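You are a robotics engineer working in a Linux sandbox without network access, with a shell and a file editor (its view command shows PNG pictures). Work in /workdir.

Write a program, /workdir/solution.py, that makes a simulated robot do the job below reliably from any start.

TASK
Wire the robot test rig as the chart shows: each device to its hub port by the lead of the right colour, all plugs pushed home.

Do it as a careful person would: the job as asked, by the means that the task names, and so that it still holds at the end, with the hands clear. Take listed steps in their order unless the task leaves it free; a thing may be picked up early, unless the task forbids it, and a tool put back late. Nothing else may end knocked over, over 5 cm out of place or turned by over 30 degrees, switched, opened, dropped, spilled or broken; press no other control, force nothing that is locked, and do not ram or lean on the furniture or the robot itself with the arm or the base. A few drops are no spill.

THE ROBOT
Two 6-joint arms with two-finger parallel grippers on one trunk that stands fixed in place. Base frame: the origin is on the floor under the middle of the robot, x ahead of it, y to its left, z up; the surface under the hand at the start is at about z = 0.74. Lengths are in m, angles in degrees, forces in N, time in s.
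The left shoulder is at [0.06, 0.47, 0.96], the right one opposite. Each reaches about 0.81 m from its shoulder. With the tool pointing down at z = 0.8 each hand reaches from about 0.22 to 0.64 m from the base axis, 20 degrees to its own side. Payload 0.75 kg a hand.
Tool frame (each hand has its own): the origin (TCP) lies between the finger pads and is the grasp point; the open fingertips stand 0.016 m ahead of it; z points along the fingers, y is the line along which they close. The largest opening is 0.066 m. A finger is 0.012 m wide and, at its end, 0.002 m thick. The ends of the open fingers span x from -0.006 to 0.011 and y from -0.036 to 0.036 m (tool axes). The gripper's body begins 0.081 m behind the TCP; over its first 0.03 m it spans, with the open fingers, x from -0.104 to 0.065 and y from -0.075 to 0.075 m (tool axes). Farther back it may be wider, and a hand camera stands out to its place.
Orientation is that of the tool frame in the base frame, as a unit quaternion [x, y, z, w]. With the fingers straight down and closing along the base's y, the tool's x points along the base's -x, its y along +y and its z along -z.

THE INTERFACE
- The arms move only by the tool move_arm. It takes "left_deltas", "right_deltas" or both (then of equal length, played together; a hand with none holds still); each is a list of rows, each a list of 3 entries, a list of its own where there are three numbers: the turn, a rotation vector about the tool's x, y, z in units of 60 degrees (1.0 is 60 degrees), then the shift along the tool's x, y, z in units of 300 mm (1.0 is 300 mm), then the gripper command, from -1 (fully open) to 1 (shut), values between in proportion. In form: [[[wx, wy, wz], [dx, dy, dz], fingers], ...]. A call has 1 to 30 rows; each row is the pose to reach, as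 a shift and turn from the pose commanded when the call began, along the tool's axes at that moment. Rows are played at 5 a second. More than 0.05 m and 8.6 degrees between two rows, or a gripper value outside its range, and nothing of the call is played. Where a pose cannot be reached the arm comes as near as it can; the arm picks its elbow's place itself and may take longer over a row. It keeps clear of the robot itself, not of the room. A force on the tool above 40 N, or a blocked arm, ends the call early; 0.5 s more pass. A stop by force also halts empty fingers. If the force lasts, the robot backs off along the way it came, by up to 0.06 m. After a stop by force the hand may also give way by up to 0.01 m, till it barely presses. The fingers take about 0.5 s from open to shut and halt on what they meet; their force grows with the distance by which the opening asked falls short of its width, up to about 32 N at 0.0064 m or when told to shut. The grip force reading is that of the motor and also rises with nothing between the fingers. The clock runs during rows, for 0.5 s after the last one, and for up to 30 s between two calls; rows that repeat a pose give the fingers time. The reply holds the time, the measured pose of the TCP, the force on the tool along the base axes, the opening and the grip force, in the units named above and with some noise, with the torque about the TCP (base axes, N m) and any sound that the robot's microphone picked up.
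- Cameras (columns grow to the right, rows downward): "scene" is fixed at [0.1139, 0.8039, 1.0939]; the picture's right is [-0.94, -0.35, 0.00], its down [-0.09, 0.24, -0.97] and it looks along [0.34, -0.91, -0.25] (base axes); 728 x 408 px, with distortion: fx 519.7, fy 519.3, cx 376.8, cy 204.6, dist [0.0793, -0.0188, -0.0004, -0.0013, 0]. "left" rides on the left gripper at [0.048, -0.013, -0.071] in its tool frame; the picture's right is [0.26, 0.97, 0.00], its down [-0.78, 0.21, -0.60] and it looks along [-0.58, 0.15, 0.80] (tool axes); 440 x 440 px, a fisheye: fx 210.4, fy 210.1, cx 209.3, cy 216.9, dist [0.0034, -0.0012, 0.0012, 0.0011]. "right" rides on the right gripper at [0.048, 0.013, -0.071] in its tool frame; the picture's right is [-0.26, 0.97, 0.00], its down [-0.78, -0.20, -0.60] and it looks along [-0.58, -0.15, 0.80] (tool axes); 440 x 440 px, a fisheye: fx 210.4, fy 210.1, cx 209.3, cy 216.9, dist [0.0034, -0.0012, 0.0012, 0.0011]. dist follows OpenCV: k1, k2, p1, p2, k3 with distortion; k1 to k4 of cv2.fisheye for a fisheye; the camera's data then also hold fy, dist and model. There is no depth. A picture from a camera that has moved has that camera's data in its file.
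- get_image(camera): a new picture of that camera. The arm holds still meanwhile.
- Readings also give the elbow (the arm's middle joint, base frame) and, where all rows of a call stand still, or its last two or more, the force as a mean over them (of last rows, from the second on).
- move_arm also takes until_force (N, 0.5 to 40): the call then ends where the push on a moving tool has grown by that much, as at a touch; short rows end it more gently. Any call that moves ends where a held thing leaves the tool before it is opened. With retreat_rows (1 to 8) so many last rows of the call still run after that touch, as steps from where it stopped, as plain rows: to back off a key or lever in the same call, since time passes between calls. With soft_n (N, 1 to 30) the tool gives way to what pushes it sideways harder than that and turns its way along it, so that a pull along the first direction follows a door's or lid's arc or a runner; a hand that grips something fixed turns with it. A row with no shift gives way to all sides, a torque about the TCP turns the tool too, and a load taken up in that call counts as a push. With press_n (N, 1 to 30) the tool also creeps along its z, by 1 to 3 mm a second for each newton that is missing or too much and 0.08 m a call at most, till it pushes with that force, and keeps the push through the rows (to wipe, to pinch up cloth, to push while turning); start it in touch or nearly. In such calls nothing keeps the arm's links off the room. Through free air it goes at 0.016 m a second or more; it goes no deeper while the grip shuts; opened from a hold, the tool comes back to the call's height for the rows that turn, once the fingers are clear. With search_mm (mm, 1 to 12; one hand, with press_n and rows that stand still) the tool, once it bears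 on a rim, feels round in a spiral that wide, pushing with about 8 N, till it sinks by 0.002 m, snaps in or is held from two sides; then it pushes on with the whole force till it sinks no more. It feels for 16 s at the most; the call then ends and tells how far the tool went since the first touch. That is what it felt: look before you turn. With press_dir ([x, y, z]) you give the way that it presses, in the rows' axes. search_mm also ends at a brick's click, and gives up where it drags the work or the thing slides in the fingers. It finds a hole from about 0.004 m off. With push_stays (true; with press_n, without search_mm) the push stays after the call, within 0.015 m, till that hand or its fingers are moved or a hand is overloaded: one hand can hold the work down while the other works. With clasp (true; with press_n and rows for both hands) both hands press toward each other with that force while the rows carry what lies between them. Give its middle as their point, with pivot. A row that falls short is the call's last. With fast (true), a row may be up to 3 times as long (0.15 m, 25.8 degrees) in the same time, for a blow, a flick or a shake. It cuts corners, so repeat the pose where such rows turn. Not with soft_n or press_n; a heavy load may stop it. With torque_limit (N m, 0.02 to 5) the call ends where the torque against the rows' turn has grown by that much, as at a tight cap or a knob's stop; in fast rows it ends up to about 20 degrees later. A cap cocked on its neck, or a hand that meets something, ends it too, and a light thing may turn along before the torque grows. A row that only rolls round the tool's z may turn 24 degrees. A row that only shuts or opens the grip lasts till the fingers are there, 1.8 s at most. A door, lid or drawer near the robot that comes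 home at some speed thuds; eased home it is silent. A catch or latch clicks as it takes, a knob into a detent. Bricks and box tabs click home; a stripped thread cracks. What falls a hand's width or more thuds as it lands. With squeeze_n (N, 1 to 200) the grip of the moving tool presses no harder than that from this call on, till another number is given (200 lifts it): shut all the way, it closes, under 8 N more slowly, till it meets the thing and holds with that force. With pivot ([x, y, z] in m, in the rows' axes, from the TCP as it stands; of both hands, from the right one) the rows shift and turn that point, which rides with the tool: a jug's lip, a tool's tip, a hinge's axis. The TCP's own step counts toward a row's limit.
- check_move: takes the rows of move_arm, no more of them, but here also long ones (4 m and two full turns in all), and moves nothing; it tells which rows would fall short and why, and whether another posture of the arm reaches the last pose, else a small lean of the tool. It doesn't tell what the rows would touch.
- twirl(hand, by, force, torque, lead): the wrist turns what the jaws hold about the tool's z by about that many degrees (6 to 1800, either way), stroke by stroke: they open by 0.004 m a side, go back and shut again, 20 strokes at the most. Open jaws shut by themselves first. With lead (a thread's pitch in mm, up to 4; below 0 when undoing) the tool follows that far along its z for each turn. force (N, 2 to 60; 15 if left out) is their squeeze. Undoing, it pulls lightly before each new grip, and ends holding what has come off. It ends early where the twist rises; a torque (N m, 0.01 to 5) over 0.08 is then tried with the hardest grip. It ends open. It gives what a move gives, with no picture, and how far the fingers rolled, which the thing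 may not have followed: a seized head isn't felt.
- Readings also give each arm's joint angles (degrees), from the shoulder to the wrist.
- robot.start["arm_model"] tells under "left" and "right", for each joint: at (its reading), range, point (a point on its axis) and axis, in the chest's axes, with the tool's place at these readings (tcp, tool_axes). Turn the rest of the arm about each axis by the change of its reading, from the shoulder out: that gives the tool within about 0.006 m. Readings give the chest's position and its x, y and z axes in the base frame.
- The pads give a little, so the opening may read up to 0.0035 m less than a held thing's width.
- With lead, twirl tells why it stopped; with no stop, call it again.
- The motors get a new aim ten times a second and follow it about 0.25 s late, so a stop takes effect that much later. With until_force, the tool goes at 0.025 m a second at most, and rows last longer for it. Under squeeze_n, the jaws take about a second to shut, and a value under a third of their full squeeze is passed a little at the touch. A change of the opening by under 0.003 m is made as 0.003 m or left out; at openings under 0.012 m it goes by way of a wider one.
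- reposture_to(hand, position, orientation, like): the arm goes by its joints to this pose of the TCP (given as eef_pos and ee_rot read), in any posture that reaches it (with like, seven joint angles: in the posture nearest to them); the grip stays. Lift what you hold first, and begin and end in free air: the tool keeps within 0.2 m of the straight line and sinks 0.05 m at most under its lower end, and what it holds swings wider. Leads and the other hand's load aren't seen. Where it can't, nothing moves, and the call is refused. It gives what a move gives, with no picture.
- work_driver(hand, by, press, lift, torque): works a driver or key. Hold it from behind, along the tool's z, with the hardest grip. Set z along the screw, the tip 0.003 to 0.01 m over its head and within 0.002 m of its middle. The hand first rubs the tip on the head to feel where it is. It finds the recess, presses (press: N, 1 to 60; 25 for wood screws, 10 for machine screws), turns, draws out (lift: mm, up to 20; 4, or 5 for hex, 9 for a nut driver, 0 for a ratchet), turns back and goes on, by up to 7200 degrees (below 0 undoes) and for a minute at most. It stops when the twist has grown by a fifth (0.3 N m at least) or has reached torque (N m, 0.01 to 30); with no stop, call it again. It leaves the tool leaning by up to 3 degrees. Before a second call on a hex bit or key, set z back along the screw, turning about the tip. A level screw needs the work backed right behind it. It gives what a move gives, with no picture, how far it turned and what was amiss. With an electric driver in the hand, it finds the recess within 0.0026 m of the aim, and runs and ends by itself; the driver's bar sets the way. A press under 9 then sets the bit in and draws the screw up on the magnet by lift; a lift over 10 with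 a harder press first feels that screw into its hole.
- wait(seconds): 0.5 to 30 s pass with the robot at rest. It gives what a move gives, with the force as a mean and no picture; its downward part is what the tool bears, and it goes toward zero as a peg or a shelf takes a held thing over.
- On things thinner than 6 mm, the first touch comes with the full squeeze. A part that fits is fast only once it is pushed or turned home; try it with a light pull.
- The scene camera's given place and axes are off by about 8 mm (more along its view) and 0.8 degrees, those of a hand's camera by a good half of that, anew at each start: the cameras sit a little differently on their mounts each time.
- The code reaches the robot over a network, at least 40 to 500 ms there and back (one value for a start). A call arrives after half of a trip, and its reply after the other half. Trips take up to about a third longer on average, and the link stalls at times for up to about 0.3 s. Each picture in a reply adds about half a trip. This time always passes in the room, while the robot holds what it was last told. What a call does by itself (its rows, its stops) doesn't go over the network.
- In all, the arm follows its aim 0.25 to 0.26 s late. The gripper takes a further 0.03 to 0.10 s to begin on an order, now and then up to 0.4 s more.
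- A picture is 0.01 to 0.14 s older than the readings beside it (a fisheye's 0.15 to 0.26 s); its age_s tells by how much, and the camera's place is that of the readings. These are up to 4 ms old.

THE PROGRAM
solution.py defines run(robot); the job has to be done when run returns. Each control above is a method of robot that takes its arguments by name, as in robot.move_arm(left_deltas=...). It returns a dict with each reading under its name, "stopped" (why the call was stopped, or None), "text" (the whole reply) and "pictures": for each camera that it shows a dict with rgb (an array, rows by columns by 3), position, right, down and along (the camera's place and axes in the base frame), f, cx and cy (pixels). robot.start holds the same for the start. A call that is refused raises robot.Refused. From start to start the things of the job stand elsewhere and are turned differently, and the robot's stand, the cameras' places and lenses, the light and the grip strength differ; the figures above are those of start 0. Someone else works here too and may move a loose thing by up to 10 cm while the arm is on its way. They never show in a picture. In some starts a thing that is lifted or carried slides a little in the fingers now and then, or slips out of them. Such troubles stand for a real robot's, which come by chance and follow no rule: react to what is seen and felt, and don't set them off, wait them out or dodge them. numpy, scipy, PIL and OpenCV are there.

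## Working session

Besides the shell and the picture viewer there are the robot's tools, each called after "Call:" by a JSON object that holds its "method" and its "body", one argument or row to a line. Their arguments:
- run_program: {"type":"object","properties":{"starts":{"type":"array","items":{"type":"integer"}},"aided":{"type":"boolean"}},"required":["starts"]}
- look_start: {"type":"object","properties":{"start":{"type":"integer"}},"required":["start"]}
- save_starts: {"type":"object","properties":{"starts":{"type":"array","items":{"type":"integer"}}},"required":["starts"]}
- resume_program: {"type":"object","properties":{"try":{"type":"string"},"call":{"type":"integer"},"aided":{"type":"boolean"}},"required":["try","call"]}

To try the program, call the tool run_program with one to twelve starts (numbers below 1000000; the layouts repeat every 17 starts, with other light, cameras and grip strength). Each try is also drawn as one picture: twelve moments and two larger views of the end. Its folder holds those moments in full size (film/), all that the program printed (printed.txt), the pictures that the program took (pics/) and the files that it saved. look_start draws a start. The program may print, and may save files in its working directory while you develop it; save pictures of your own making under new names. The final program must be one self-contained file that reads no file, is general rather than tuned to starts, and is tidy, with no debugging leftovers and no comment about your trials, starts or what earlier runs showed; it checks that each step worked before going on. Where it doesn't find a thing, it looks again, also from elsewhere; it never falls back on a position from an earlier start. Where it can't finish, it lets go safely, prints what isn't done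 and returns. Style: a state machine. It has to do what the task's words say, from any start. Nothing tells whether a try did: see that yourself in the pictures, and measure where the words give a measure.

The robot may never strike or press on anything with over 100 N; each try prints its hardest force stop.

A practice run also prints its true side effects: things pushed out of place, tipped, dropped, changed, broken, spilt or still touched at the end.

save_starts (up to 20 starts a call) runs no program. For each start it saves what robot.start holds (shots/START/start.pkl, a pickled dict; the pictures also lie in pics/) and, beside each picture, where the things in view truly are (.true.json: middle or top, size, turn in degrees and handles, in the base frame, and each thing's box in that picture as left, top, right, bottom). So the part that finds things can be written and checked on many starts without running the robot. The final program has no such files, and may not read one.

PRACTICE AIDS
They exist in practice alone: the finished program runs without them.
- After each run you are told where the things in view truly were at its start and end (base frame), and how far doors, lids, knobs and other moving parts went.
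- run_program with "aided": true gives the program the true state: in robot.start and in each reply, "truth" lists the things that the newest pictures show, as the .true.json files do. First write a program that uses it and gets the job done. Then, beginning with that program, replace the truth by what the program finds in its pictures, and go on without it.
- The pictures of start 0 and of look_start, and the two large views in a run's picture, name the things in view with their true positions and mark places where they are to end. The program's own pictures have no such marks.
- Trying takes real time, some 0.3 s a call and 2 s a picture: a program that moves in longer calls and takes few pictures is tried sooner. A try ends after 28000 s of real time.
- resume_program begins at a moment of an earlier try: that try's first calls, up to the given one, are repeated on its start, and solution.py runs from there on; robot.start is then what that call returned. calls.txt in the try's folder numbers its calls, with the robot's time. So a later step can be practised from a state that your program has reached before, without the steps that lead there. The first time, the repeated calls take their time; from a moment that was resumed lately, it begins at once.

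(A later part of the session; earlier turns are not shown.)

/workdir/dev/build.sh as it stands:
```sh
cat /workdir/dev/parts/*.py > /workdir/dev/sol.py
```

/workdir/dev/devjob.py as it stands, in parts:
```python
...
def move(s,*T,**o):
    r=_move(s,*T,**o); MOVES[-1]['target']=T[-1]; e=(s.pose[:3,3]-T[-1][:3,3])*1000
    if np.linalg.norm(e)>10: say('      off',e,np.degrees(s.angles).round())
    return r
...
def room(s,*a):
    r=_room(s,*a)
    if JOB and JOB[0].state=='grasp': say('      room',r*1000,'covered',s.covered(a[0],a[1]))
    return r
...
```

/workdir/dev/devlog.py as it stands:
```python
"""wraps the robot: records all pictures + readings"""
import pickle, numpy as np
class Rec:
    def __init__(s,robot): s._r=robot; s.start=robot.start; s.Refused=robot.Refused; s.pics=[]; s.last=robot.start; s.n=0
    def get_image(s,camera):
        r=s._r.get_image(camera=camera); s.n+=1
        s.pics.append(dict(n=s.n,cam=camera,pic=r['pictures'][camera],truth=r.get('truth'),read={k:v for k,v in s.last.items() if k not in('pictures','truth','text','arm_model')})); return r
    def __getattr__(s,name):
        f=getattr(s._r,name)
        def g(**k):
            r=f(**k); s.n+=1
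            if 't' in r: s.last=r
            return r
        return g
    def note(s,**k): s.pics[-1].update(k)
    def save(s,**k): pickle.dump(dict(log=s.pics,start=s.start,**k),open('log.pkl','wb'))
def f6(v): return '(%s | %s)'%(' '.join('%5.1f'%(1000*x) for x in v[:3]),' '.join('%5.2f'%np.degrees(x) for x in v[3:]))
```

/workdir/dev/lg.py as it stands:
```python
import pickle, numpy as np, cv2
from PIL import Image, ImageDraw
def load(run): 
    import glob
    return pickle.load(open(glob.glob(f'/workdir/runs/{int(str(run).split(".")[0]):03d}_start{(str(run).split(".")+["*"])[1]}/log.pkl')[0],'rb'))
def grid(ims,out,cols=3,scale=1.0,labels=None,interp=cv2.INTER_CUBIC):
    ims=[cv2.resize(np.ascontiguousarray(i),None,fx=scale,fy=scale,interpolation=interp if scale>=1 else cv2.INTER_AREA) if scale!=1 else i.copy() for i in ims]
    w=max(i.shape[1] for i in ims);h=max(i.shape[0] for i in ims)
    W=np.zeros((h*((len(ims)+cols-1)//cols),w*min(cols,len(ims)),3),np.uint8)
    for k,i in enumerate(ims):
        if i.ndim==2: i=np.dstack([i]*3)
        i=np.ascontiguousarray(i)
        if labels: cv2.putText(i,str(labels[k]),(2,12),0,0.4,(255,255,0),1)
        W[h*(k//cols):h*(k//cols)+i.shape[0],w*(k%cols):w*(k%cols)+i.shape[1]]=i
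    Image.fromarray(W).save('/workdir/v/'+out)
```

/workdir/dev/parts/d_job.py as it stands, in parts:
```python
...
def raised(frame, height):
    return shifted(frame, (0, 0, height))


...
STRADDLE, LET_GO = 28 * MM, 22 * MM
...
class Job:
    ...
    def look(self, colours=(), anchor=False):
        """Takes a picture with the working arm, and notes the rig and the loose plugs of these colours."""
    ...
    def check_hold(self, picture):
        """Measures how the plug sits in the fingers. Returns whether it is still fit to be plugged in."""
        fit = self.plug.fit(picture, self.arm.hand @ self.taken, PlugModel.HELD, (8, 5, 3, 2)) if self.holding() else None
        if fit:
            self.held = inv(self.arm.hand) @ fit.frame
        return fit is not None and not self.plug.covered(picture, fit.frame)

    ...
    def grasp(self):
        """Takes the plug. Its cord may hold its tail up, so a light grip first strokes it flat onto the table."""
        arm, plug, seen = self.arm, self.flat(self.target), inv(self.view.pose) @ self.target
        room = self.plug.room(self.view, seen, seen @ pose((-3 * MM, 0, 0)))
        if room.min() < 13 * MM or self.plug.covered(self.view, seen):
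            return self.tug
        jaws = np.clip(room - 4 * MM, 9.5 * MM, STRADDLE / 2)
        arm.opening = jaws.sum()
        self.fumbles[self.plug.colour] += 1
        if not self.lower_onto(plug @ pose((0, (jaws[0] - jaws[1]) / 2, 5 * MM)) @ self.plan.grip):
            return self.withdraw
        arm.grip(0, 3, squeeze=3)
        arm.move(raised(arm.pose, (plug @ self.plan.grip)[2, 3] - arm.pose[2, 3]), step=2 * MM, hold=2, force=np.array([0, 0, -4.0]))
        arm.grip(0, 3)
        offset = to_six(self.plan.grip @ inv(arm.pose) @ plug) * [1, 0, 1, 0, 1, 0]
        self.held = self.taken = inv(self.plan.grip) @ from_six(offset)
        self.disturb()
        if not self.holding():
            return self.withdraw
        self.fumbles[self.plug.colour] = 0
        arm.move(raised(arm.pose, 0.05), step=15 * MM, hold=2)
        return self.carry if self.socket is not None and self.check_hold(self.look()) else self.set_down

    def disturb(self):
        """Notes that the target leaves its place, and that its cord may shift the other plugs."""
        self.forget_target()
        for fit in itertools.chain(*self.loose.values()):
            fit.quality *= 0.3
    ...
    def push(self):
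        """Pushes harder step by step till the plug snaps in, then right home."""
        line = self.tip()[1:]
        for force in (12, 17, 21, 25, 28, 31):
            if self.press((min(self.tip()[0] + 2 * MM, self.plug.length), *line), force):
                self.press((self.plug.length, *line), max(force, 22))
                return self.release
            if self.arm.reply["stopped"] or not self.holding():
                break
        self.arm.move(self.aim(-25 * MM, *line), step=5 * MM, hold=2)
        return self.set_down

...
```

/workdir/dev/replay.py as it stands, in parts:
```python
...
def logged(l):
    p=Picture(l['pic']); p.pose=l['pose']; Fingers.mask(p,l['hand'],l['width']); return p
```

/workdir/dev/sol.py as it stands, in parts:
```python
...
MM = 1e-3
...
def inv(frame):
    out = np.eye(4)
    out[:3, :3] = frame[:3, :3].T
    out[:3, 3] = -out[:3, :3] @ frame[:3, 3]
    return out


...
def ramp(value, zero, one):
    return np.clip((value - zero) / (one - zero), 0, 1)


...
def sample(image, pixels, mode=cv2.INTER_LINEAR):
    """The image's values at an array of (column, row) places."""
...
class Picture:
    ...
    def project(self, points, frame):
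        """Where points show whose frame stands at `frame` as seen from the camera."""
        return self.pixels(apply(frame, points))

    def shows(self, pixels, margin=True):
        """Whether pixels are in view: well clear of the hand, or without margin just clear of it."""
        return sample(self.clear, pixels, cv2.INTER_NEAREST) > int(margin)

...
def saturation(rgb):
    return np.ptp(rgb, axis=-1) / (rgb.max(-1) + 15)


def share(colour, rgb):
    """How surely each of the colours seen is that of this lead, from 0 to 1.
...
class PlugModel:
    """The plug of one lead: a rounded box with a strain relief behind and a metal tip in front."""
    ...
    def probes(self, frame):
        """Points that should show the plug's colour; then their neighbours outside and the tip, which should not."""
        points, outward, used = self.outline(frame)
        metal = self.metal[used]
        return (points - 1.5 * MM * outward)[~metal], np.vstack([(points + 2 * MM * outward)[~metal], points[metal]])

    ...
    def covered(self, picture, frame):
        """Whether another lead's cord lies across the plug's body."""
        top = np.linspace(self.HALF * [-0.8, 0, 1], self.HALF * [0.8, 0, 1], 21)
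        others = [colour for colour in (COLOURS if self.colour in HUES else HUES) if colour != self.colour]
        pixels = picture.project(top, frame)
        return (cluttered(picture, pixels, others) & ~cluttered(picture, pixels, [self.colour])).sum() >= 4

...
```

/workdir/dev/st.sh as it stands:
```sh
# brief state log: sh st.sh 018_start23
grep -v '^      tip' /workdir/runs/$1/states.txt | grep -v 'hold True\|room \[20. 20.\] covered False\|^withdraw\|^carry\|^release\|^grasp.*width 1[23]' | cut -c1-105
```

```bash
cd /workdir/dev; cp -r parts parts_v2; python3 - <<'E'
import re
p='parts/d_job.py'; s=open(p).read()
s=s.replace("for force in (12, 17, 21, 25, 28, 31):","for force in (12, 17, 21, 25, 28):")
s=s.replace("if room.min() < 13 * MM or self.plug.covered(self.view, seen):","if room.min() < 10.5 * MM or self.plug.covered(self.view, seen):")
s=s.replace("jaws = np.clip(room - 4 * MM, 9.5 * MM, STRADDLE / 2)","jaws = np.clip(room - 4 * MM, 9 * MM, STRADDLE / 2)")
s=s.replace("""        self.fumbles[self.plug.colour] = 0
        arm.move(raised(arm.pose, 0.05), step=15 * MM, hold=2)
        return self.carry if self.socket is not None and self.check_hold(self.look()) else self.set_down
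""","""        arm.move(raised(arm.pose, 0.05), step=15 * MM, hold=2)
        if not self.check_hold(self.look()):
            self.lane = -np.inf
            return self.set_down
        self.fumbles[self.plug.colour] = 0
        return self.set_down if self.socket is None else self.carry
""")
open(p,'w').write(s)
E
sh build.sh; cat > /workdir/solution.py <<'E'
import sys; sys.path.insert(0,'/workdir/dev')
from devjob import *
E
grep -h "room" /workdir/runs/018*/states.txt /workdir/runs/017*/states.txt | grep -v "20. 20" 
```

```text
      room [11. 20.] covered False
      room [11. 20.] covered False
      room [20. 19.] covered False
      room [20. 10.] covered False
      room [11. 20.] covered True
      room [20. 10.] covered False
      room [10. 20.] covered False
      room [16. 20.] covered False
      room [20. 10.] covered False
      room [10. 20.] covered False
      room [20. 10.] covered False
      room [20. 10.] covered False
```

Call:
{"method": "run_program", "body": {
  "starts": [24,25,26,27],
  "aided": true
}}

```text
start 24: the program ran to its end; ended at 794 s after 506 calls; force stops 0; side effects: none; picture: runs/020_start24/film.png
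truly, at the start (base frame, m): red lead middle [0.389, 0.201, 0.743]; red plug middle [0.495, 0.176, 0.747], turned -120.0 degrees; red plug middle [0.465, 0.122, 0.747], turned -120.0 degrees; yellow lead middle [0.332, 0.356, 0.743]; yellow plug middle [0.44, 0.338, 0.747], turned -116.0 degrees; yellow plug middle [0.412, 0.282, 0.747], turned -116.0 degrees; white lead middle [0.36, 0.002, 0.743]; white plug middle [0.462, 0.045, 0.747], turned -83.0 degrees; white plug middle [0.469, -0.017, 0.747], turned -83.0 degrees; orange lead middle [0.323, -0.172, 0.745]; orange plug middle [0.412, -0.102, 0.747], turned -69.0 degrees; orange plug middle [0.427, -0.154, 0.747], turned -63.0 degrees; blue lead middle [0.266, -0.308, 0.743]; blue plug middle [0.375, -0.313, 0.747], turned -109.0 degrees; blue plug middle [0.355, -0.371, 0.747], turned -109.0 degrees; black lead middle [0.378, -0.244, 0.744]
truly, at the end (base frame, m): red lead middle [0.441, 0.167, 0.762]; red plug middle [0.525, 0.285, 0.778], turned -90.0 degrees; red plug middle [0.525, 0.05, 0.778], turned -90.0 degrees; yellow lead middle [0.433, 0.108, 0.762]; yellow plug middle [0.525, 0.205, 0.778], turned -90.0 degrees; yellow plug middle [0.524, 0.011, 0.778], turned -93.0 degrees; white lead middle [0.428, 0.047, 0.76]; white plug middle [0.527, 0.125, 0.778], turned -90.0 degrees; white plug middle [0.527, -0.03, 0.778], turned -91.0 degrees; orange lead middle [0.428, -0.148, 0.761]; orange plug middle [0.527, -0.07, 0.778], turned -90.0 degrees; orange plug middle [0.527, -0.225, 0.778], turned -90.0 degrees; blue lead middle [0.432, -0.207, 0.764]; blue plug middle [0.525, -0.11, 0.778], turned -90.0 degrees; blue plug middle [0.525, -0.305, 0.778], turned -90.0 degrees; black lead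 middle [0.444, -0.262, 0.762]
filled 12 real 535 s t 794.3 {'grasp': 20, 'set_down': 8, 'enter': 12, 'push': 12, 'tug': 1, 'inspect': 1} pops 0

start 25: the program ran to its end; ended at 962 s after 527 calls; force stops 0; side effects: none; picture: runs/020_start25/film.png
truly, at the start (base frame, m): red lead middle [0.351, 0.205, 0.743]; red plug middle [0.442, 0.265, 0.747], turned -74.0 degrees; red plug middle [0.459, 0.205, 0.747], turned -73.0 degrees; yellow lead middle [0.348, 0.31, 0.743]; yellow plug middle [0.415, 0.396, 0.747], turned -55.0 degrees; yellow plug middle [0.451, 0.345, 0.747], turned -55.0 degrees; white lead middle [0.265, 0.152, 0.744]; white plug middle [0.375, 0.157, 0.747], turned -105.0 degrees; white plug middle [0.361, 0.095, 0.747], turned -105.0 degrees; orange lead middle [0.336, -0.045, 0.743]; orange plug middle [0.406, 0.038, 0.747], turned -53.0 degrees; orange plug middle [0.443, -0.011, 0.747], turned -53.0 degrees; blue lead middle [0.297, -0.273, 0.743]; blue plug middle [0.403, -0.252, 0.747], turned -95.0 degrees; blue plug middle [0.398, -0.314, 0.747], turned -95.0 degrees; black lead middle [0.25, -0.17, 0.743]
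truly, at the end (base frame, m): red lead middle [0.391, 0.267, 0.763]; red plug middle [0.475, 0.385, 0.778], turned -90.0 degrees; red plug middle [0.475, 0.15, 0.778], turned -90.0 degrees; yellow lead middle [0.382, 0.209, 0.762]; yellow plug middle [0.475, 0.305, 0.778], turned -90.0 degrees; yellow plug middle [0.474, 0.111, 0.778], turned -92.0 degrees; white lead middle [0.378, 0.148, 0.759]; white plug middle [0.477, 0.225, 0.778], turned -90.0 degrees; white plug middle [0.477, 0.07, 0.778], turned -90.0 degrees; orange lead middle [0.378, -0.044, 0.759]; orange plug middle [0.477, 0.03, 0.778], turned -89.0 degrees; orange plug middle [0.477, -0.125, 0.778], turned -90.0 degrees; blue lead middle [0.383, -0.109, 0.761]; blue plug middle [0.474, -0.011, 0.778], turned -88.0 degrees; blue plug middle [0.475, -0.205, 0.778], turned -89.0 degrees; black lead middle [0.392, -0.166, 0.762]
filled 12 real 591 s t 961.6 {'grasp': 21, 'set_down': 9, 'tug': 2, 'enter': 12, 'push': 12, 'inspect': 1} pops 0

start 26: the program ran to its end; ended at 1422 s after 846 calls; force stops 0; side effects: none; picture: runs/020_start26/film.png
truly, at the start (base frame, m): red lead middle [0.325, 0.195, 0.743]; red plug middle [0.425, 0.238, 0.747], turned -84.0 degrees; red plug middle [0.432, 0.176, 0.747], turned -84.0 degrees; yellow lead middle [0.357, 0.334, 0.743]; yellow plug middle [0.458, 0.376, 0.747], turned -84.0 degrees; yellow plug middle [0.464, 0.314, 0.747], turned -84.0 degrees; white lead middle [0.32, 0.106, 0.743]; white plug middle [0.43, 0.112, 0.747], turned -104.0 degrees; white plug middle [0.416, 0.051, 0.747], turned -104.0 degrees; orange lead middle [0.267, -0.023, 0.743]; orange plug middle [0.373, -0.054, 0.747], turned -123.0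 degrees; orange plug middle [0.339, -0.106, 0.747], turned -123.0 degrees; blue lead middle [0.313, -0.299, 0.744]; blue plug middle [0.416, -0.262, 0.747], turned -86.0 degrees; blue plug middle [0.419, -0.324, 0.747], turned -87.0 degrees; black lead middle [0.354, -0.234, 0.743]
truly, at the end (base frame, m): red lead middle [0.392, 0.218, 0.76]; red plug middle [0.475, 0.335, 0.778], turned -90.0 degrees; red plug middle [0.475, 0.1, 0.778], turned -90.0 degrees; yellow lead middle [0.384, 0.159, 0.76]; yellow plug middle [0.474, 0.255, 0.779], turned -91.0 degrees; yellow plug middle [0.475, 0.06, 0.778], turned -90.0 degrees; white lead middle [0.352, 0.043, 0.752]; white plug middle [0.416, 0.142, 0.747], turned -57.0 degrees; white plug middle [0.477, 0.02, 0.778], turned -90.0 degrees; orange lead middle [0.378, -0.098, 0.759]; orange plug middle [0.477, -0.02, 0.778], turned -89.0 degrees; blue lead middle [0.382, -0.157, 0.762]; blue plug middle [0.475, -0.06, 0.778], turned -89.0 degrees; blue plug middle [0.475, -0.255, 0.778], turned -91.0 degrees; black lead middle [0.391, -0.218, 0.763]; black plug middle [0.474, -0.101, 0.778], turned -88.0 degrees
Not done: the white lead is not plugged in at both ends.
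filled 11 real 932 s t 1421.7 {'grasp': 36, 'set_down': 28, 'enter': 11, 'push': 11, 'tug': 4, 'inspect': 1} pops 0

start 27: the program ran to its end; ended at 1276 s after 648 calls; force stops 0; side effects: none; picture: runs/020_start27/film.png
truly, at the start (base frame, m): red lead middle [0.27, 0.223, 0.743]; red plug middle [0.371, 0.263, 0.747], turned -85.0 degrees; red plug middle [0.376, 0.202, 0.747], turned -85.0 degrees; yellow lead middle [0.358, 0.417, 0.743]; yellow plug middle [0.465, 0.399, 0.747], turned -116.0 degrees; yellow plug middle [0.438, 0.343, 0.747], turned -116.0 degrees; white lead middle [0.397, 0.198, 0.743]; white plug middle [0.498, 0.243, 0.747], turned -83.0 degrees; white plug middle [0.506, 0.181, 0.747], turned -83.0 degrees; orange lead middle [0.346, -0.075, 0.744]; orange plug middle [0.418, 0.014, 0.747], turned -54.0 degrees; orange plug middle [0.446, -0.039, 0.747], turned -52.0 degrees; blue lead middle [0.394, -0.365, 0.743]; blue plug middle [0.458, -0.278, 0.747], turned -53.0 degrees; blue plug middle [0.495, -0.327, 0.747], turned -53.0 degrees; black lead middle [0.335, -0.152, 0.744]
truly, at the end (base frame, m): red lead middle [0.441, 0.267, 0.762]; red plug middle [0.525, 0.385, 0.778], turned -90.0 degrees; red plug middle [0.525, 0.15, 0.778], turned -90.0 degrees; yellow lead middle [0.433, 0.206, 0.762]; yellow plug middle [0.525, 0.305, 0.778], turned -90.0 degrees; yellow plug middle [0.525, 0.11, 0.778], turned -90.0 degrees; white lead middle [0.428, 0.148, 0.759]; white plug middle [0.527, 0.225, 0.778], turned -90.0 degrees; white plug middle [0.527, 0.07, 0.778], turned -90.0 degrees; orange lead middle [0.446, -0.05, 0.76]; orange plug middle [0.527, 0.03, 0.778], turned -90.0 degrees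; orange plug middle [0.527, -0.125, 0.778], turned -90.0 degrees; blue lead middle [0.432, -0.109, 0.761]; blue plug middle [0.524, -0.011, 0.777], turned -85.0 degrees; blue plug middle [0.525, -0.205, 0.778], turned -90.0 degrees; black lead middle [0.444, -0.159, 0.76]
filled 12 real 779 s t 1275.4 {'grasp': 25, 'set_down': 13, 'enter': 13, 'push': 13, 'tug': 2, 'search': 1, 'inspect': 2, 'retake': 1} pops 0
```

```bash
cd /workdir/dev; grep -n "white" -A8 /workdir/runs/020_start26/states.txt | cut -c1-170 | head -90
```

```text
1:survey [c0-44 p0-19] [481.6   1.5 738.8]{'red': ['[424.  174.6] 7', '[416.7 236.9] 7'], 'yellow': ['[451.4 308.5] 6', '[450.6 372.1] 6'], 'white': ['[406.5  48.6] -14',
2-choose [c44-44 p20-19] blue -> None lane 445 at [ 408.3 -327.4] 3
3-approach [c44-46 p20-20] right pitch 10 roll 0 cost 6 at [ 413.4 -322.6] 3 sock None
4-      room [20. 20.] covered False
5-    hold True ( -0.8   0.0  -1.0 |  0.00 -0.10  0.00) -> (  0.1  -0.2  -0.8 | -0.09 -0.04  0.38) 12.7 [(90,)]
6-grasp [c46-55 p21-21] width 12.7
7-set_down [c55-57 p22-21] at [ 387.7 -448.9] -35
8-withdraw [c57-61 p22-22] 
9-choose [c61-61 p23-22] blue -> None lane 390 at [ 411.1 -259.3] 15
--
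58:choose [c181-181 p44-43] white -> 2 lane -inf at [422.9 114.2] -13
59-approach [c181-183 p44-44] left pitch 15 roll 0 cost 1 at [423.9 114.8] -13 sock 2
60-      room [20. 20.] covered False
61-    hold True (  2.6   0.0   0.1 |  0.00 -0.24  0.00) -> (  1.9   0.1   0.1 |  0.06 -0.11 -0.51) 12.7 [(90,)]
62-grasp [c183-192 p45-45] width 12.7
63-    hold False (  1.9   0.1   0.1 |  0.06 -0.11 -0.51) -> (  1.8   0.0   0.2 |  0.09 -0.11 -0.57) 12.7 [(90,)]
64-carry [c192-194 p46-46] 
65-set_down [c194-196 p47-46] at [387.2 177.9] 13
66-withdraw [c196-200 p47-47] 
67:choose [c200-200 p48-47] white -> 8 lane -inf at [409.   54.7] -18
68-approach [c200-202 p48-48] left pitch 15 roll -5 cost 8 at [410.9  55.1] -19 sock 8
69-      room [20. 20.] covered False
70-    hold True (  0.3   0.0  -0.1 |  0.00  0.39  0.00) -> ( -1.1  -0.1   0.1 |  0.04  0.55 -0.52) 12.7 [(90,)]
71-grasp [c202-211 p49-49] width 12.7
72-    hold True ( -1.1  -0.1   0.1 |  0.04  0.55 -0.52) -> ( -0.9   0.0   0.3 |  0.02  0.51 -0.35) 12.7 [(90,)]
73-carry [c211-213 p50-50] 
74-enter [c213-219 p51-50] [3.9 0.1 0.4]
75-      tip [7.2 0.1 0.6] [-11.    3.9  -2. ] 12.7
--
82:choose [c228-228 p52-51] white -> 2 lane -inf at [393.3 176.2] 44
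83-approach [c228-230 p52-52] left pitch 15 roll 0 cost 1 at [392.7 175.2] 45 sock 2
84-      room [20. 20.] covered False
85-    hold False ( -1.9   0.0   1.0 |  0.00  0.11  0.00) -> ( -1.9   0.0   1.0 |  0.00  0.11  0.00) 12.7 [(90,)]
86-grasp [c230-239 p53-53] width 12.7
87-set_down [c239-241 p54-53] at [407.7 138.4] 31
88-withdraw [c241-245 p54-54] 
89:choose [c245-245 p55-54] white -> 2 lane -inf at [408.7 139.2] 32
90-approach [c245-247 p55-55] left pitch 15 roll 0 cost 1 at [408.1 139.1] 32 sock 2
91-      room [20. 20.] covered False
92-    hold False ( -2.6   0.0   0.0 |  0.00 -0.24  0.00) -> ( -2.6   0.0   0.0 |  0.00 -0.24  0.00) 12.7 [(90,)]
93-grasp [c247-256 p56-56] width 12.7
94-set_down [c256-258 p57-56] at [376.1 161.3] 35
95-withdraw [c258-262 p57-57] 
96:choose [c262-262 p58-57] white -> 2 lane -inf at [375.7 165.5] 51
97-approach [c262-264 p58-58] left pitch 15 roll 0 cost 1 at [375. 165.] 52 sock 2
98-tug [c264-271 p59-58] width 4.7
99-set_down [c271-273 p59-58] at [374.8  98.1] 33
100-withdraw [c273-277 p59-59] 
101:choose [c277-277 p60-59] white -> 2 lane -inf at [377.2 103.7] 41
102-approach [c277-279 p60-60] left pitch 15 roll 0 cost 1 at [376.3 103.6] 40 sock 2
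103-      room [20. 20.] covered False
104-    hold True (  1.3   0.0  -1.3 |  0.00 -0.02  0.00) -> (  1.7  -0.2  -1.3 |  0.09 -0.26  0.34) 12.7 [(90,)]
105-grasp [c279-288 p61-61] width 12.7
106-    hold False (  1.7  -0.2  -1.3 |  0.09 -0.26  0.34) -> (  1.7   0.1  -1.3 |  0.01 -0.39  0.12) 13.0 [(89,)]
107-carry [c288-290 p62-62] 
108-set_down [c290-292 p63-62] at [395.3 174.6] 35
109-withdraw [c292-296 p63-63] 
110:choose [c296-296 p64-63] white -> 2 lane -inf at [398.6 175.1] 42
111-approach [c296-298 p64-64] left pitch 15 roll 0 cost 1 at [397.8 174.8] 42 sock 2
112-      room [20. 20.] covered False
113-    hold False ( -1.1   0.0  -2.8 |  0.00  0.14  0.00) -> ( -1.1   0.0  -2.8 |  0.00  0.14  0.00) 12.7 [(90,)]
114-grasp [c298-307 p65-65] width 12.7
115-set_down [c307-309 p66-65] at [410.8 136.1] 28
116-withdraw [c309-313 p66-66] 
117:choose [c313-313 p67-66] white -> 2 lane -inf at [411.  136.7] 30
118-approach [c313-315 p67-67] left pitch 15 roll 0 cost 1 at [413.6 138.9] 29 sock 2
119-      room [20. 20.] covered False
120-    hold False ( -0.1   0.0  -1.7 |  0.00  0.01  0.00) -> ( -0.1   0.0  -1.7 |  0.00  0.01  0.00) 12.7 [(90,)]
121-grasp [c315-324 p68-68] width 12.7
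122-set_down [c324-326 p69-68] at [383.7 163.2] 35
123-withdraw [c326-330 p69-69] 
124:choose [c330-330 p70-69] white -> 2 lane -inf at [382.5 161.7] 44
125-approach [c330-332 p70-70] left pitch 15 roll 0 cost 1 at [382.3 162.6] 46 sock 2
126-tug [c332-339 p71-70] width 5.0
127-set_down [c339-341 p71-70] at [377.4 107.4] 29
128-withdraw [c341-345 p71-71] 
129:choose [c345-345 p72-71] white -> 2 lane -inf at [380.5 110.8] 39
130-approach [c345-347 p72-72] left pitch 15 roll 0 cost 1 at [379.9 110.3] 40 sock 2
131-      room [20. 20.] covered False
132-    hold True ( -0.4   0.0  -0.1 |  0.00  0.24  0.00) -> (  1.0  -0.1   0.0 |  0.00  0.25 -0.18) 12.7 [(90,)]
133-grasp [c347-356 p73-73] width 12.7
134-    hold False (  1.0  -0.1   0.0 |  0.00  0.25 -0.18) -> (  1.3  -0.0  -0.0 |  0.03  0.45 -0.34) 12.7 [(90,)]
135-carry [c356-358 p74-74] 
136-set_down [c358-360 p75-74] at [396.3 172.2] 35
137-withdraw [c360-364 p75-75] 
138:choose [c364-364 p76-75] white -> 2 lane -inf at [398.2 171.7] 42
139-approach [c364-366 p76-76] left pitch 15 roll 0 cost 1 at [397.5 171.5] 43 sock 2
140-      room [20. 20.] covered False
141-    hold True (  0.8   0.0   0.7 |  0.00  0.53  0.00) -> (  1.0   0.3   0.4 | -0.05  0.92 -0.24) 12.7 [(90,)]
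142-grasp [c366-375 p77-77] width 12.7
```

```bash
cd /workdir/dev; sh st.sh 020_start27 | tail -75; grep -h "hold False" /workdir/runs/020*/states.txt | cut -c1-150
```

```text
    ! 310 None snap [-13.5  -0.3  -1.9]
push [c308-311 p64-63] 
choose [c316-316 p65-64] blue -> 10 lane -inf at [ 458.2 -353.5] 4
approach [c316-318 p65-65] right pitch 20 roll 15 cost 33 at [ 458.1 -353.2] 3 sock 10
enter [c329-333 p68-67] [2.7 0.  0.2]
    ! 335 None snap [-15.9  -1.2  -1.4]
push [c333-336 p68-67] 
choose [c341-341 p69-68] blue -> 4 lane -inf at [ 419.1 -185.4] -54
approach [c341-343 p69-69] right pitch 15 roll 0 cost 1 at [ 419.6 -185.7] -56 sock 4
      room [20. 20.] covered True
grasp [c343-343 p70-69] width 36.1
tug [c343-350 p70-69] width 2.2
set_down [c350-352 p70-69] at [ 359.  -175.6] -35
choose [c356-356 p71-70] blue -> 4 lane -inf at [ 345.7 -183.1] -77
approach [c356-358 p71-71] right pitch 15 roll 0 cost 1 at [ 344.7 -184. ] -77 sock 4
enter [c369-373 p74-73] [ 2.7  0.2 -0.6]
    ! 375 None snap [-15.5  -0.6  -1.8]
push [c373-376 p74-73] 
choose [c381-381 p75-74] white -> 8 lane -inf at [511.5 177.3] 6
approach [c381-384 p75-75] left pitch 20 roll -5 cost 10 at [511.1 178. ] 7 sock 8
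    hold False (  0.4   0.5  -0.0 |  0.07  0.56 -0.77) -> (  0.4   0.5  -0.0 |  0.07  0.56 -0.77) 12.9 [(
set_down [c395-397 p78-77] at [451.   67.3] -35
choose [c401-401 p79-78] white -> 2 lane -inf at [505.7 234.6] 18
approach [c401-403 p79-79] left pitch 15 roll 0 cost 1 at [504.9 235. ] 21 sock 2
enter [c414-418 p82-81] [ 3.7  0.3 -0.2]
    ! 421 None snap [-23.8   2.9  -0.1]
push [c418-422 p82-81] 
choose [c427-427 p83-82] white -> 8 lane -inf at [451.2  67.7] -47
approach [c427-429 p83-83] left pitch 20 roll -5 cost 10 at [452.5  67.8] -46 sock 8
    hold False ( -1.6   0.2  -3.4 | -0.01  0.63 -0.09) -> ( -1.6   0.2  -3.4 | -0.01  0.63 -0.09) 12.9 [(
set_down [c440-442 p86-85] at [425.2  45.4] -35
choose [c446-446 p87-86] white -> 8 lane -inf at [424.7  46.4] -62
approach [c446-448 p87-87] left pitch 20 roll -5 cost 10 at [425.7  45.8] -61 sock 8
enter [c459-463 p90-89] [ 3.2  0.3 -0. ]
    ! 466 None snap [-18.7   1.6  -2.3]
push [c463-467 p90-89] 
choose [c472-472 p91-90] red -> 6 lane -inf at [386.9 282.9] 25
approach [c472-474 p91-91] left pitch 15 roll 0 cost 1 at [387.6 283.5] 27 sock 6
enter [c485-490 p94-93] [ 2.3 -0.   0.2]
    ! 493 None snap [-16.1  -0.7   4.1]
push [c490-494 p94-93] 
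choose [c499-499 p95-94] red -> 0 lane -inf at [388.9 332.5] 72
approach [c499-501 p95-95] left pitch 15 roll 0 cost 1 at [388.6 333.5] 73 sock 0
enter [c512-516 p98-97] [2.2 0.1 0.6]
    ! 518 None snap [-16.2  -0.1  -1.1]
push [c516-519 p98-97] 
choose [c524-524 p99-98] yellow -> 7 lane -inf at [447.7 444.5] 13
approach [c524-526 p99-99] left pitch 15 roll 0 cost 1 at [448.  444.7] 13 sock 7
enter [c537-542 p102-101] [ 3.3 -0.8 -0.2]
    ! 544 None snap [-19.7   4.6  -0.3]
push [c542-545 p102-101] 
choose [c550-550 p103-102] yellow -> 1 lane -inf at [454.9 499.4] 11
approach [c550-552 p103-103] left pitch 15 roll 0 cost 1 at [454.9 499.4] 11 sock 1
choose [c552-552 p104-103] 
search [c552-562 p104-108] yellow
choose [c562-562 p109-108] yellow -> 1 lane -inf at [401.9 288. ] 65
approach [c562-564 p109-109] left pitch 15 roll 0 cost 1 at [402.7 287.9] 63 sock 1
      room [20. 10.] covered False
grasp [c564-564 p110-109] width 36.1
tug [c564-571 p110-109] width 2.5
set_down [c571-573 p110-109] at [343.3 265.7] 35
choose [c577-577 p111-110] yellow -> 1 lane -inf at [323.2 275.3] 84
approach [c577-579 p111-111] left pitch 15 roll 0 cost 1 at [323.  275.1] 84 sock 1
enter [c590-594 p114-113] [ 2.5 -0.1  0.4]
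    ! 596 None snap [-15.9   0.7   0. ]
push [c594-597 p114-113] 
choose [c602-602 p115-114] 
inspect [c602-619 p115-122] [0, 1, 2, 3, 4, 5, 6, 7, 8, 9, 10, 11] doubted [(9, np.float64(0.004480971500
choose [c619-619 p123-122] 
retake [c619-629 p123-123] 
choose [c634-634 p125-124] 
inspect [c634-647 p125-130] [0, 1, 2, 3, 4, 5, 6, 7, 8, 9, 10, 11] doubted []
choose [c647-647 p131-130] 
finish [c647-648 p131-130] 
report [c648-648 p131-130] 
    hold False (  1.9   0.1   0.1 |  0.06 -0.11 -0.51) -> (  1.8   0.0   0.2 |  0.09 -0.11 -0.57) 12.7 [(90,)]
    hold False ( -1.9   0.0   1.0 |  0.00  0.11  0.00) -> ( -1.9   0.0   1.0 |  0.00  0.11  0.00) 12.7 [(90,)]
    hold False ( -2.6   0.0   0.0 |  0.00 -0.24  0.00) -> ( -2.6   0.0   0.0 |  0.00 -0.24  0.00) 12.7 [(90,)]
    hold False (  1.7  -0.2  -1.3 |  0.09 -0.26  0.34) -> (  1.7   0.1  -1.3 |  0.01 -0.39  0.12) 13.0 [(89,)]
    hold False ( -1.1   0.0  -2.8 |  0.00  0.14  0.00) -> ( -1.1   0.0  -2.8 |  0.00  0.14  0.00) 12.7 [(90,)]
    hold False ( -0.1   0.0  -1.7 |  0.00  0.01  0.00) -> ( -0.1   0.0  -1.7 |  0.00  0.01  0.00) 12.7 [(90,)]
    hold False (  1.0  -0.1   0.0 |  0.00  0.25 -0.18) -> (  1.3  -0.0  -0.0 |  0.03  0.45 -0.34) 12.7 [(90,)]
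    hold False (  1.0   0.3   0.4 | -0.05  0.92 -0.24) -> (  0.2  -0.1   1.0 |  0.10  0.55 -0.39) 12.7 [(90,)]
    hold False ( -1.5   0.0  -4.6 |  0.00  0.22  0.00) -> ( -1.5   0.0  -4.6 |  0.00  0.22  0.00) 12.7 [(90,)]
    hold False (  1.1   0.0  -1.4 |  0.00 -0.05  0.00) -> (  1.1   0.0  -1.4 |  0.00 -0.05  0.00) 12.7 [(90,)]
    hold False (  0.9   0.3  -1.2 |  0.04 -0.24  0.03) -> (  0.9   0.3  -1.2 |  0.04 -0.24  0.03) 12.7 [(89,)]
    hold False ( -2.7   0.0  -0.5 |  0.00  0.07  0.00) -> ( -2.7   0.0  -0.5 |  0.00  0.07  0.00) 12.7 [(90,)]
    hold False (  1.0   0.7   0.1 | -0.06 -0.18  0.31) -> (  0.7  -0.0   0.6 |  0.05 -0.23 -0.34) 12.7 [(89,)]
    hold False ( -1.2   0.0  -3.2 |  0.00  0.33  0.00) -> ( -1.2   0.0  -3.2 |  0.00  0.33  0.00) 12.7 [(90,)]
    hold False ( -0.0   0.2   0.9 |  0.03 -0.46 -0.08) -> ( -0.0   0.2   0.9 |  0.03 -0.46 -0.08) 12.7 [(90,)]
    hold False ( -0.4   0.0  -2.3 |  0.00  0.08  0.00) -> ( -0.4   0.0  -2.3 |  0.00  0.08  0.00) 12.7 [(90,)]
    hold False (  0.4   0.5  -0.0 |  0.07  0.56 -0.77) -> (  0.4   0.5  -0.0 |  0.07  0.56 -0.77) 12.9 [(91,)]
    hold False ( -1.6   0.2  -3.4 | -0.01  0.63 -0.09) -> ( -1.6   0.2  -3.4 | -0.01  0.63 -0.09) 12.9 [(91,)]
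```

```bash
cd /workdir/dev; cat show.py replay.py t_ent.py; python3 show.py "'20.26',[45,46,53,56,62,65],full=True,cols=3"
```

```text
import sys
from replay import *
def show(run,sel=None,tags=None,half=70,z=3,cols=4,out='a.png',full=False):
    L=load(run); ims=[];lab=[]
    for i,l in enumerate(L['log']):
        if sel is not None and i not in sel: continue
        if tags and l.get('tag') not in tags: continue
        p=Picture(l['pic'])
        if full: im=p.rgb.clip(0,255).astype(np.uint8)
        elif 'plug' in l: im=crop(p,PlugModel(l['colour']),l['plug'],None,half,z)
        else:
            c=p.project(np.array([0,0,.012]),l['hand']); M=np.array([[z,0,-(c[0]-half)*z],[0,z,-(c[1]-half)*z]])
            im=cv2.warpAffine(p.rgb.clip(0,255).astype(np.uint8),M,(2*half*z,2*half*z),flags=cv2.INTER_CUBIC)
        ims.append(im); lab.append('%d %s'%(i,l.get('tag','')))
    grid(ims,out,cols=cols,labels=lab)
if __name__=='__main__': exec('show(%s)'%sys.argv[1])
from sol import *
from lg import *
from devlog import f6
class Fake:
    def __init__(s,start): s.start=start
def setup(L):
    model=RigModel(); cal=Calibration(model.search([Picture(p) for p in L['start']['pictures'].values()]))
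    arms={s:Arm(Fake(L['start']),s,cal) for s in SIDES}
    return model,cal,arms
def pic(l,A):
    r=dict(l['read']); A.take(r); p=Picture(l['pic']); p.angles=A.angles; A.read=p.read@inv(A.mount)
    if 'hand' in l: A.hand=l['hand']
    p.pose=A.calibration.camera(A,p.angles,p.read); Fingers.mask(p,A.hand,A.width); return p
COL=['red','yellow','white','orange','blue','black']
def truth_plugs(tr):
    out=[]
    for t in tr or []:
        if t['name'].endswith('plug') and 'yaw' in t:
            h=np.radians(t['yaw']+90); c=t['name'].split()[0]; d=np.array([np.cos(h),np.sin(h),0])
            out.append((c,np.array(t['centre'])+(-0.001 if c in('white','orange') else 0.001)*d,h))
    return out
def crop(p,m,frame,fit=None,half=40,z=4):
    c=p.project(np.zeros(3),frame); M=np.array([[z,0,-(c[0]-half)*z],[0,z,-(c[1]-half)*z]])
    im=cv2.warpAffine(p.rgb.clip(0,255).astype(np.uint8),M,(2*half*z,2*half*z),flags=cv2.INTER_CUBIC)
    for q in p.project(m.outline(frame)[0],frame): cv2.circle(im,tuple(int(round(v)) for v in M@[*q,1]),1,(255,0,255),-1)
    if fit is not None:
        for q in fit.pixels: cv2.circle(im,tuple(int(round(v)) for v in M@[*q,1]),1,(0,255,255),-1)
    return im
def logged(l):
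    p=Picture(l['pic']); p.pose=l['pose']; Fingers.mask(p,l['hand'],l['width']); return p
import sys
from replay import *
def ent(run,sel,half=70,z=4,cols=3):
    L=load(run); ims=[];lab=[]
    for i in sel:
        l=L['log'][i]; p=logged(l); m=PlugModel(l['colour']); fr=l['plug']
        c=p.project(np.array([.02,0,0]),fr); M=np.array([[z,0,-(c[0]-half)*z],[0,z,-(c[1]-half)*z]])
        im=cv2.warpAffine((p.rgb*1.4).clip(0,255).astype(np.uint8),M,(2*half*z,2*half*z),flags=cv2.INTER_CUBIC)
        def dots(px,col):
            for q in px: cv2.circle(im,tuple(int(round(v)) for v in M@[*q,1]),1,col,-1)
        dots(p.project(m.outline(fr)[0],fr),(255,0,255))
        a=np.arange(0,6.28,.3); k=l['socket']; R=inv(p.pose)@l['rig']
        dots(p.project(np.stack([0*a,SOCKET_Y[k]+SOCKET_RADIUS[k]*np.cos(a),SOCKET_Z+SOCKET_RADIUS[k]*np.sin(a)],1),R),(0,255,255))
        dots(p.project(RigModel().points,R),(0,255,0))
        ims.append(im); lab.append('%d %s fit %s'%(i,l['tag'],l['rigfit']))
    grid(ims,'a.png',cols=cols,labels=lab)
exec('ent(%s)'%sys.argv[1])
```

View /workdir/v/a.png

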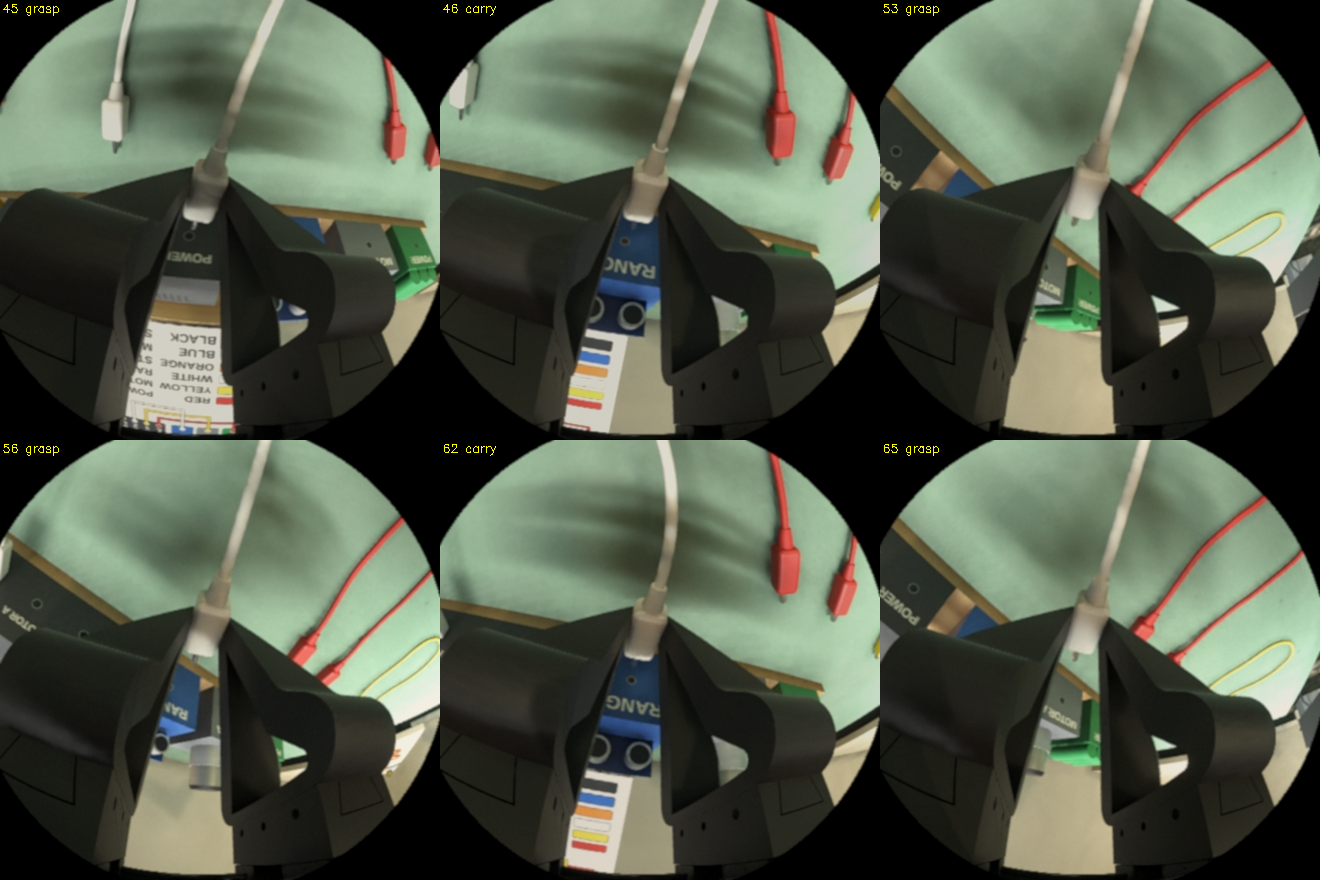

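```bash
cd /workdir/dev; cat > t_w.py <<'E'
from replay import *
import glob,os
np.set_printoptions(precision=2,suppress=True,linewidth=200)
for d in sorted(glob.glob('/workdir/runs/0[12][0-9]_start*')):
    n,st=os.path.basename(d).split('_start'); n=int(n)
    if n<17 or n==19 or not os.path.exists(d+'/log.pkl'): continue
    L=load('%d.%s'%(n,st))
    for col in ('white','black'):
        rows=[]
        for i,l in enumerate(L['log']):
            if l.get('colour')!=col or 'plug' not in l: continue
            p=logged(l); m=PlugModel(col); fr=l['plug']
            px=p.project(m.probes(fr)[0],fr); px=px[p.shows(px)]
            rgb=sample(p.rgb,px)
            r,g,b=rgb.T
            rows.append([*np.median(rgb,0),np.median(saturation(rgb)),np.percentile(saturation(rgb),90),np.percentile((g-(r+b)/2)/(g+15),90),share(col,rgb).mean()])
        if rows: print(n,st,col,len(rows),np.median(rows,0),'worst',np.max(rows,0)[3:6],np.min(rows,0)[[1,6]])
E
python3 t_w.py
```

```text
17 2 white 12 [115.71 113.79  93.2    0.17   0.2    0.1    0.74] worst [0.18 0.21 0.13] [93.54  0.69]
17 2 black 4 [22.11 23.36 18.54  0.11  0.16  0.11  0.78] worst [0.13 0.2  0.12] [21.59  0.69]
17 3 white 5 [112.23 114.62  90.31   0.16   0.21   0.11   0.65] worst [0.19 0.23 0.12] [103.47   0.63]
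17 3 black 6 [25.1  26.58 20.67  0.13  0.18  0.12  0.73] worst [0.17 0.22 0.16] [19.05  0.46]
18 19 white 4 [124.94 122.26  99.18   0.17   0.22   0.1    0.71] worst [0.19 0.22 0.12] [120.34   0.64]
18 19 black 4 [26.13 28.43 22.52  0.12  0.16  0.1   0.77] worst [0.14 0.17 0.13] [26.88  0.51]
18 20 white 4 [113.48 112.72  92.4    0.16   0.19   0.1    0.72] worst [0.2  0.24 0.12] [99.71  0.61]
18 20 black 4 [27.85 28.15 22.37  0.11  0.16  0.12  0.75] worst [0.15 0.19 0.14] [22.6   0.54]
18 21 white 4 [145.5  142.78 115.25   0.16   0.21   0.09   0.77] worst [0.19 0.22 0.1 ] [103.94   0.71]
18 21 black 4 [25.75 25.59 21.15  0.12  0.16  0.11  0.84] worst [0.13 0.16 0.12] [23.75  0.79]
18 23 white 4 [122.75 123.79  99.06   0.15   0.2    0.11   0.72] worst [0.17 0.21 0.12] [117.84   0.66]
18 23 black 4 [19.07 19.86 16.82  0.09  0.15  0.13  0.68] worst [0.13 0.18 0.15] [17.89  0.64]
20 24 white 4 [134.3  132.26 106.86   0.17   0.2    0.1    0.7 ] worst [0.19 0.21 0.1 ] [104.11   0.65]
20 24 black 5 [24.36 27.49 20.48  0.12  0.17  0.13  0.63] worst [0.15 0.25 0.14] [20.66  0.55]
20 25 white 5 [101.54  98.99  79.8    0.15   0.19   0.12   0.67] worst [0.16 0.19 0.13] [91.37  0.64]
20 25 black 5 [16.23 19.14 14.97  0.1   0.16  0.13  0.67] worst [0.13 0.19 0.18] [17.    0.62]
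20 26 white 25 [134.55 126.9  101.65   0.2    0.24   0.11   0.57] worst [0.23 0.26 0.14] [99.61  0.44]
20 26 black 6 [23.1  23.69 19.64  0.11  0.16  0.13  0.69] worst [0.12 0.17 0.14] [20.29  0.67]
20 27 white 8 [88.13 91.93 76.46  0.13  0.17  0.12  0.59] worst [0.15 0.2  0.13] [84.7   0.51]
20 27 black 6 [20.69 21.77 17.16  0.1   0.18  0.13  0.63] worst [0.13 0.19 0.15] [17.68  0.48]
```

```bash
cd /workdir/dev; cat > t_w2.py <<'E'
from replay import *
import glob,os,pickle
D={k:[] for k in('wh','wt','table','bh','bt')}
for d in sorted(glob.glob('/workdir/runs/0[12][0-9]_start*')):
    n,st=os.path.basename(d).split('_start'); n=int(n)
    if n<17 or n==19 or not os.path.exists(d+'/log.pkl'): continue
    L=load('%d.%s'%(n,st))
    for i,l in enumerate(L['log']):
        if 'pose' not in l: continue
        col=l.get('colour')
        if col in('white','black') and 'plug' in l:
            p=logged(l); m=PlugModel(col); fr=l['plug']
            ins,out=m.probes(fr)
            px=p.project(ins,fr); D[col[0]+'h'].append(sample(p.rgb,px[p.shows(px)]))
            o=out[:len(ins)]; o=o[o[:,0]<-.013]*[1,1.5,1]; px=p.project(o,fr); D['table'].append(sample(p.rgb,px[p.shows(px)]))
        for col in('white','black'):
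          if l.get('found') and l['found'].get(col) and l['tag']=='approach':
            p=logged(l); m=PlugModel(col)
            for P in l['found'][col]:
                fr=inv(p.pose)@P; ins,out=m.probes(fr)
                px=p.project(ins,fr); D[col[0]+'t'].append(sample(p.rgb,px[p.shows(px)]))
                px=p.project(out[:len(ins)]*[1.1,1.3,1],fr); D['table'].append(sample(p.rgb,px[p.shows(px)]))
D={k:np.vstack(v) for k,v in D.items()}; pickle.dump(D,open('wcol.pkl','wb'))
im=np.full((600,1500,3),255,np.uint8)
for k,c in(('table',(0,170,0)),('wt',(0,0,255)),('wh',(255,0,0)),('bh',(0,0,0)),('bt',(200,0,200))):
    v=D[k][np.random.permutation(len(D[k]))[:2500]]; r,g,b=v.T
    for x,y,z in zip((g-r)/(g+15),(g-b)/(g+15),g):
        cv2.circle(im,(int(200+x*1000),int(500-y*1000)),1,c,-1)
        cv2.circle(im,(int(700+x*1000),int(590-z*2.3)),1,c,-1)
        cv2.circle(im,(int(1100+y*1000),int(590-z*2.3)),1,c,-1)
for x in(200,700,1100): cv2.line(im,(x,0),(x,600),(128,128,128)); cv2.line(im,(x+100,0),(x+100,600),(200,200,200));cv2.line(im,(x+200,0),(x+200,600),(200,200,200))
for y in(500,400,300,200): cv2.line(im,(0,y),(500,y),(200,200,200))
for g in(50,100,150,200): cv2.line(im,(520,int(590-g*2.3)),(1500,int(590-g*2.3)),(200,200,200))
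cv2.imwrite('/workdir/v/a.png',im[...,::-1])
E
python3 t_w2.py
```

```text
(no output)
```

View /workdir/v/a.png

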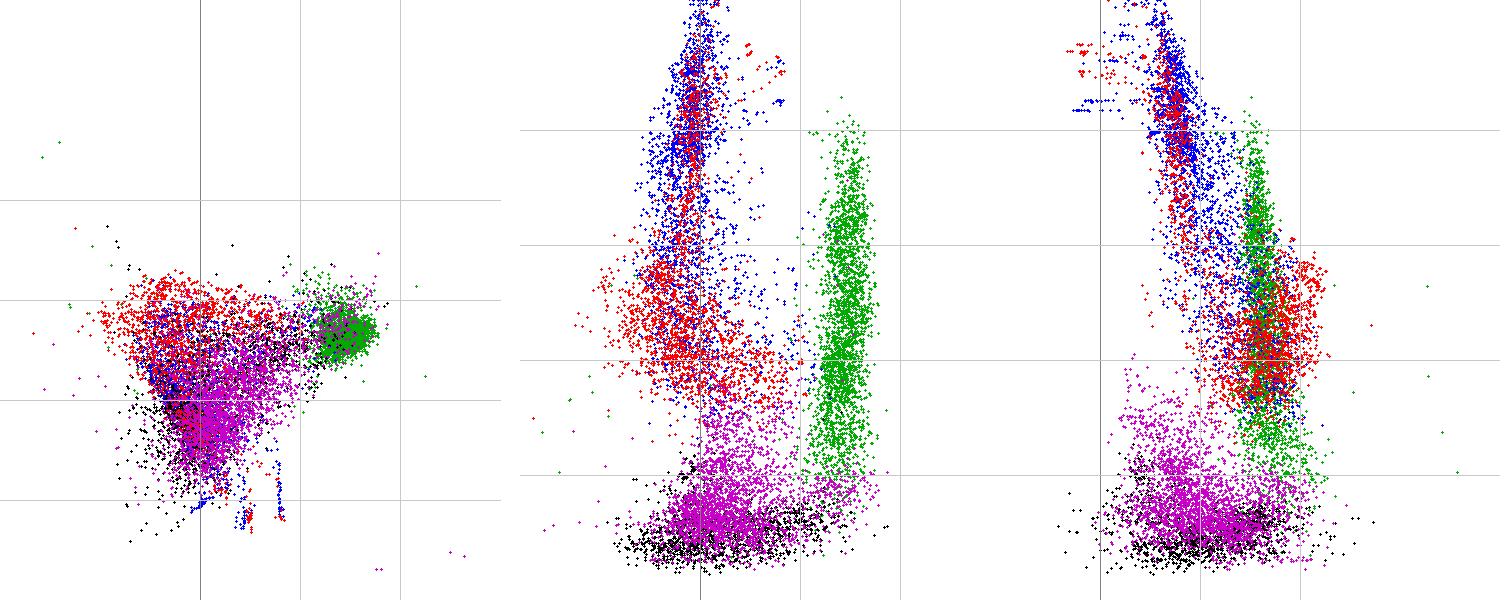

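```bash
cd /workdir/dev; cat > t_w3.py <<'E'
from replay import *
import pickle,sys
def new(colour,rgb):
    red,green,brightest=rgb[...,0],rgb[...,1],rgb.max(-1)
    grey = ramp((green-red)/(green+15),0.12,0.07)*ramp(saturation(rgb)-0.07*ramp(brightest,75,115),0.25,0.17)
    return grey*(ramp(brightest,42,62) if colour=='white' else ramp(brightest,145,110))
D=pickle.load(open('wcol.pkl','rb'))
for k,c in(('wh','white'),('wt','white'),('bh','black'),('bt','black'),('table','white'),('table','black')): print(k,c,share(c,D[k]).mean().round(3),new(c,D[k]).mean().round(3))
ims=[]
for run,idx in(('20.26',[46,53,48]),('20.27',[76,110,40])):
    L=load(run)
    for i in idx:
        p=logged(L['log'][i]); im=p.rgb.clip(0,255).astype(np.uint8)
        ims.append(im)
        o=np.maximum(share('white',p.smooth),share('black',p.smooth)); n=np.maximum(new('white',p.smooth),new('black',p.smooth))
        ims.append((np.dstack([o,n,n])*255*(p.clear>0)[...,None]).astype(np.uint8))
grid(ims,'a.png',cols=4)
E
python3 t_w3.py
```

```text
wh white 0.651 0.977
wt white 0.888 0.979
bh black 0.703 0.872
bt black 0.743 0.883
table white 0.003 0.011
table black 0.002 0.011
```

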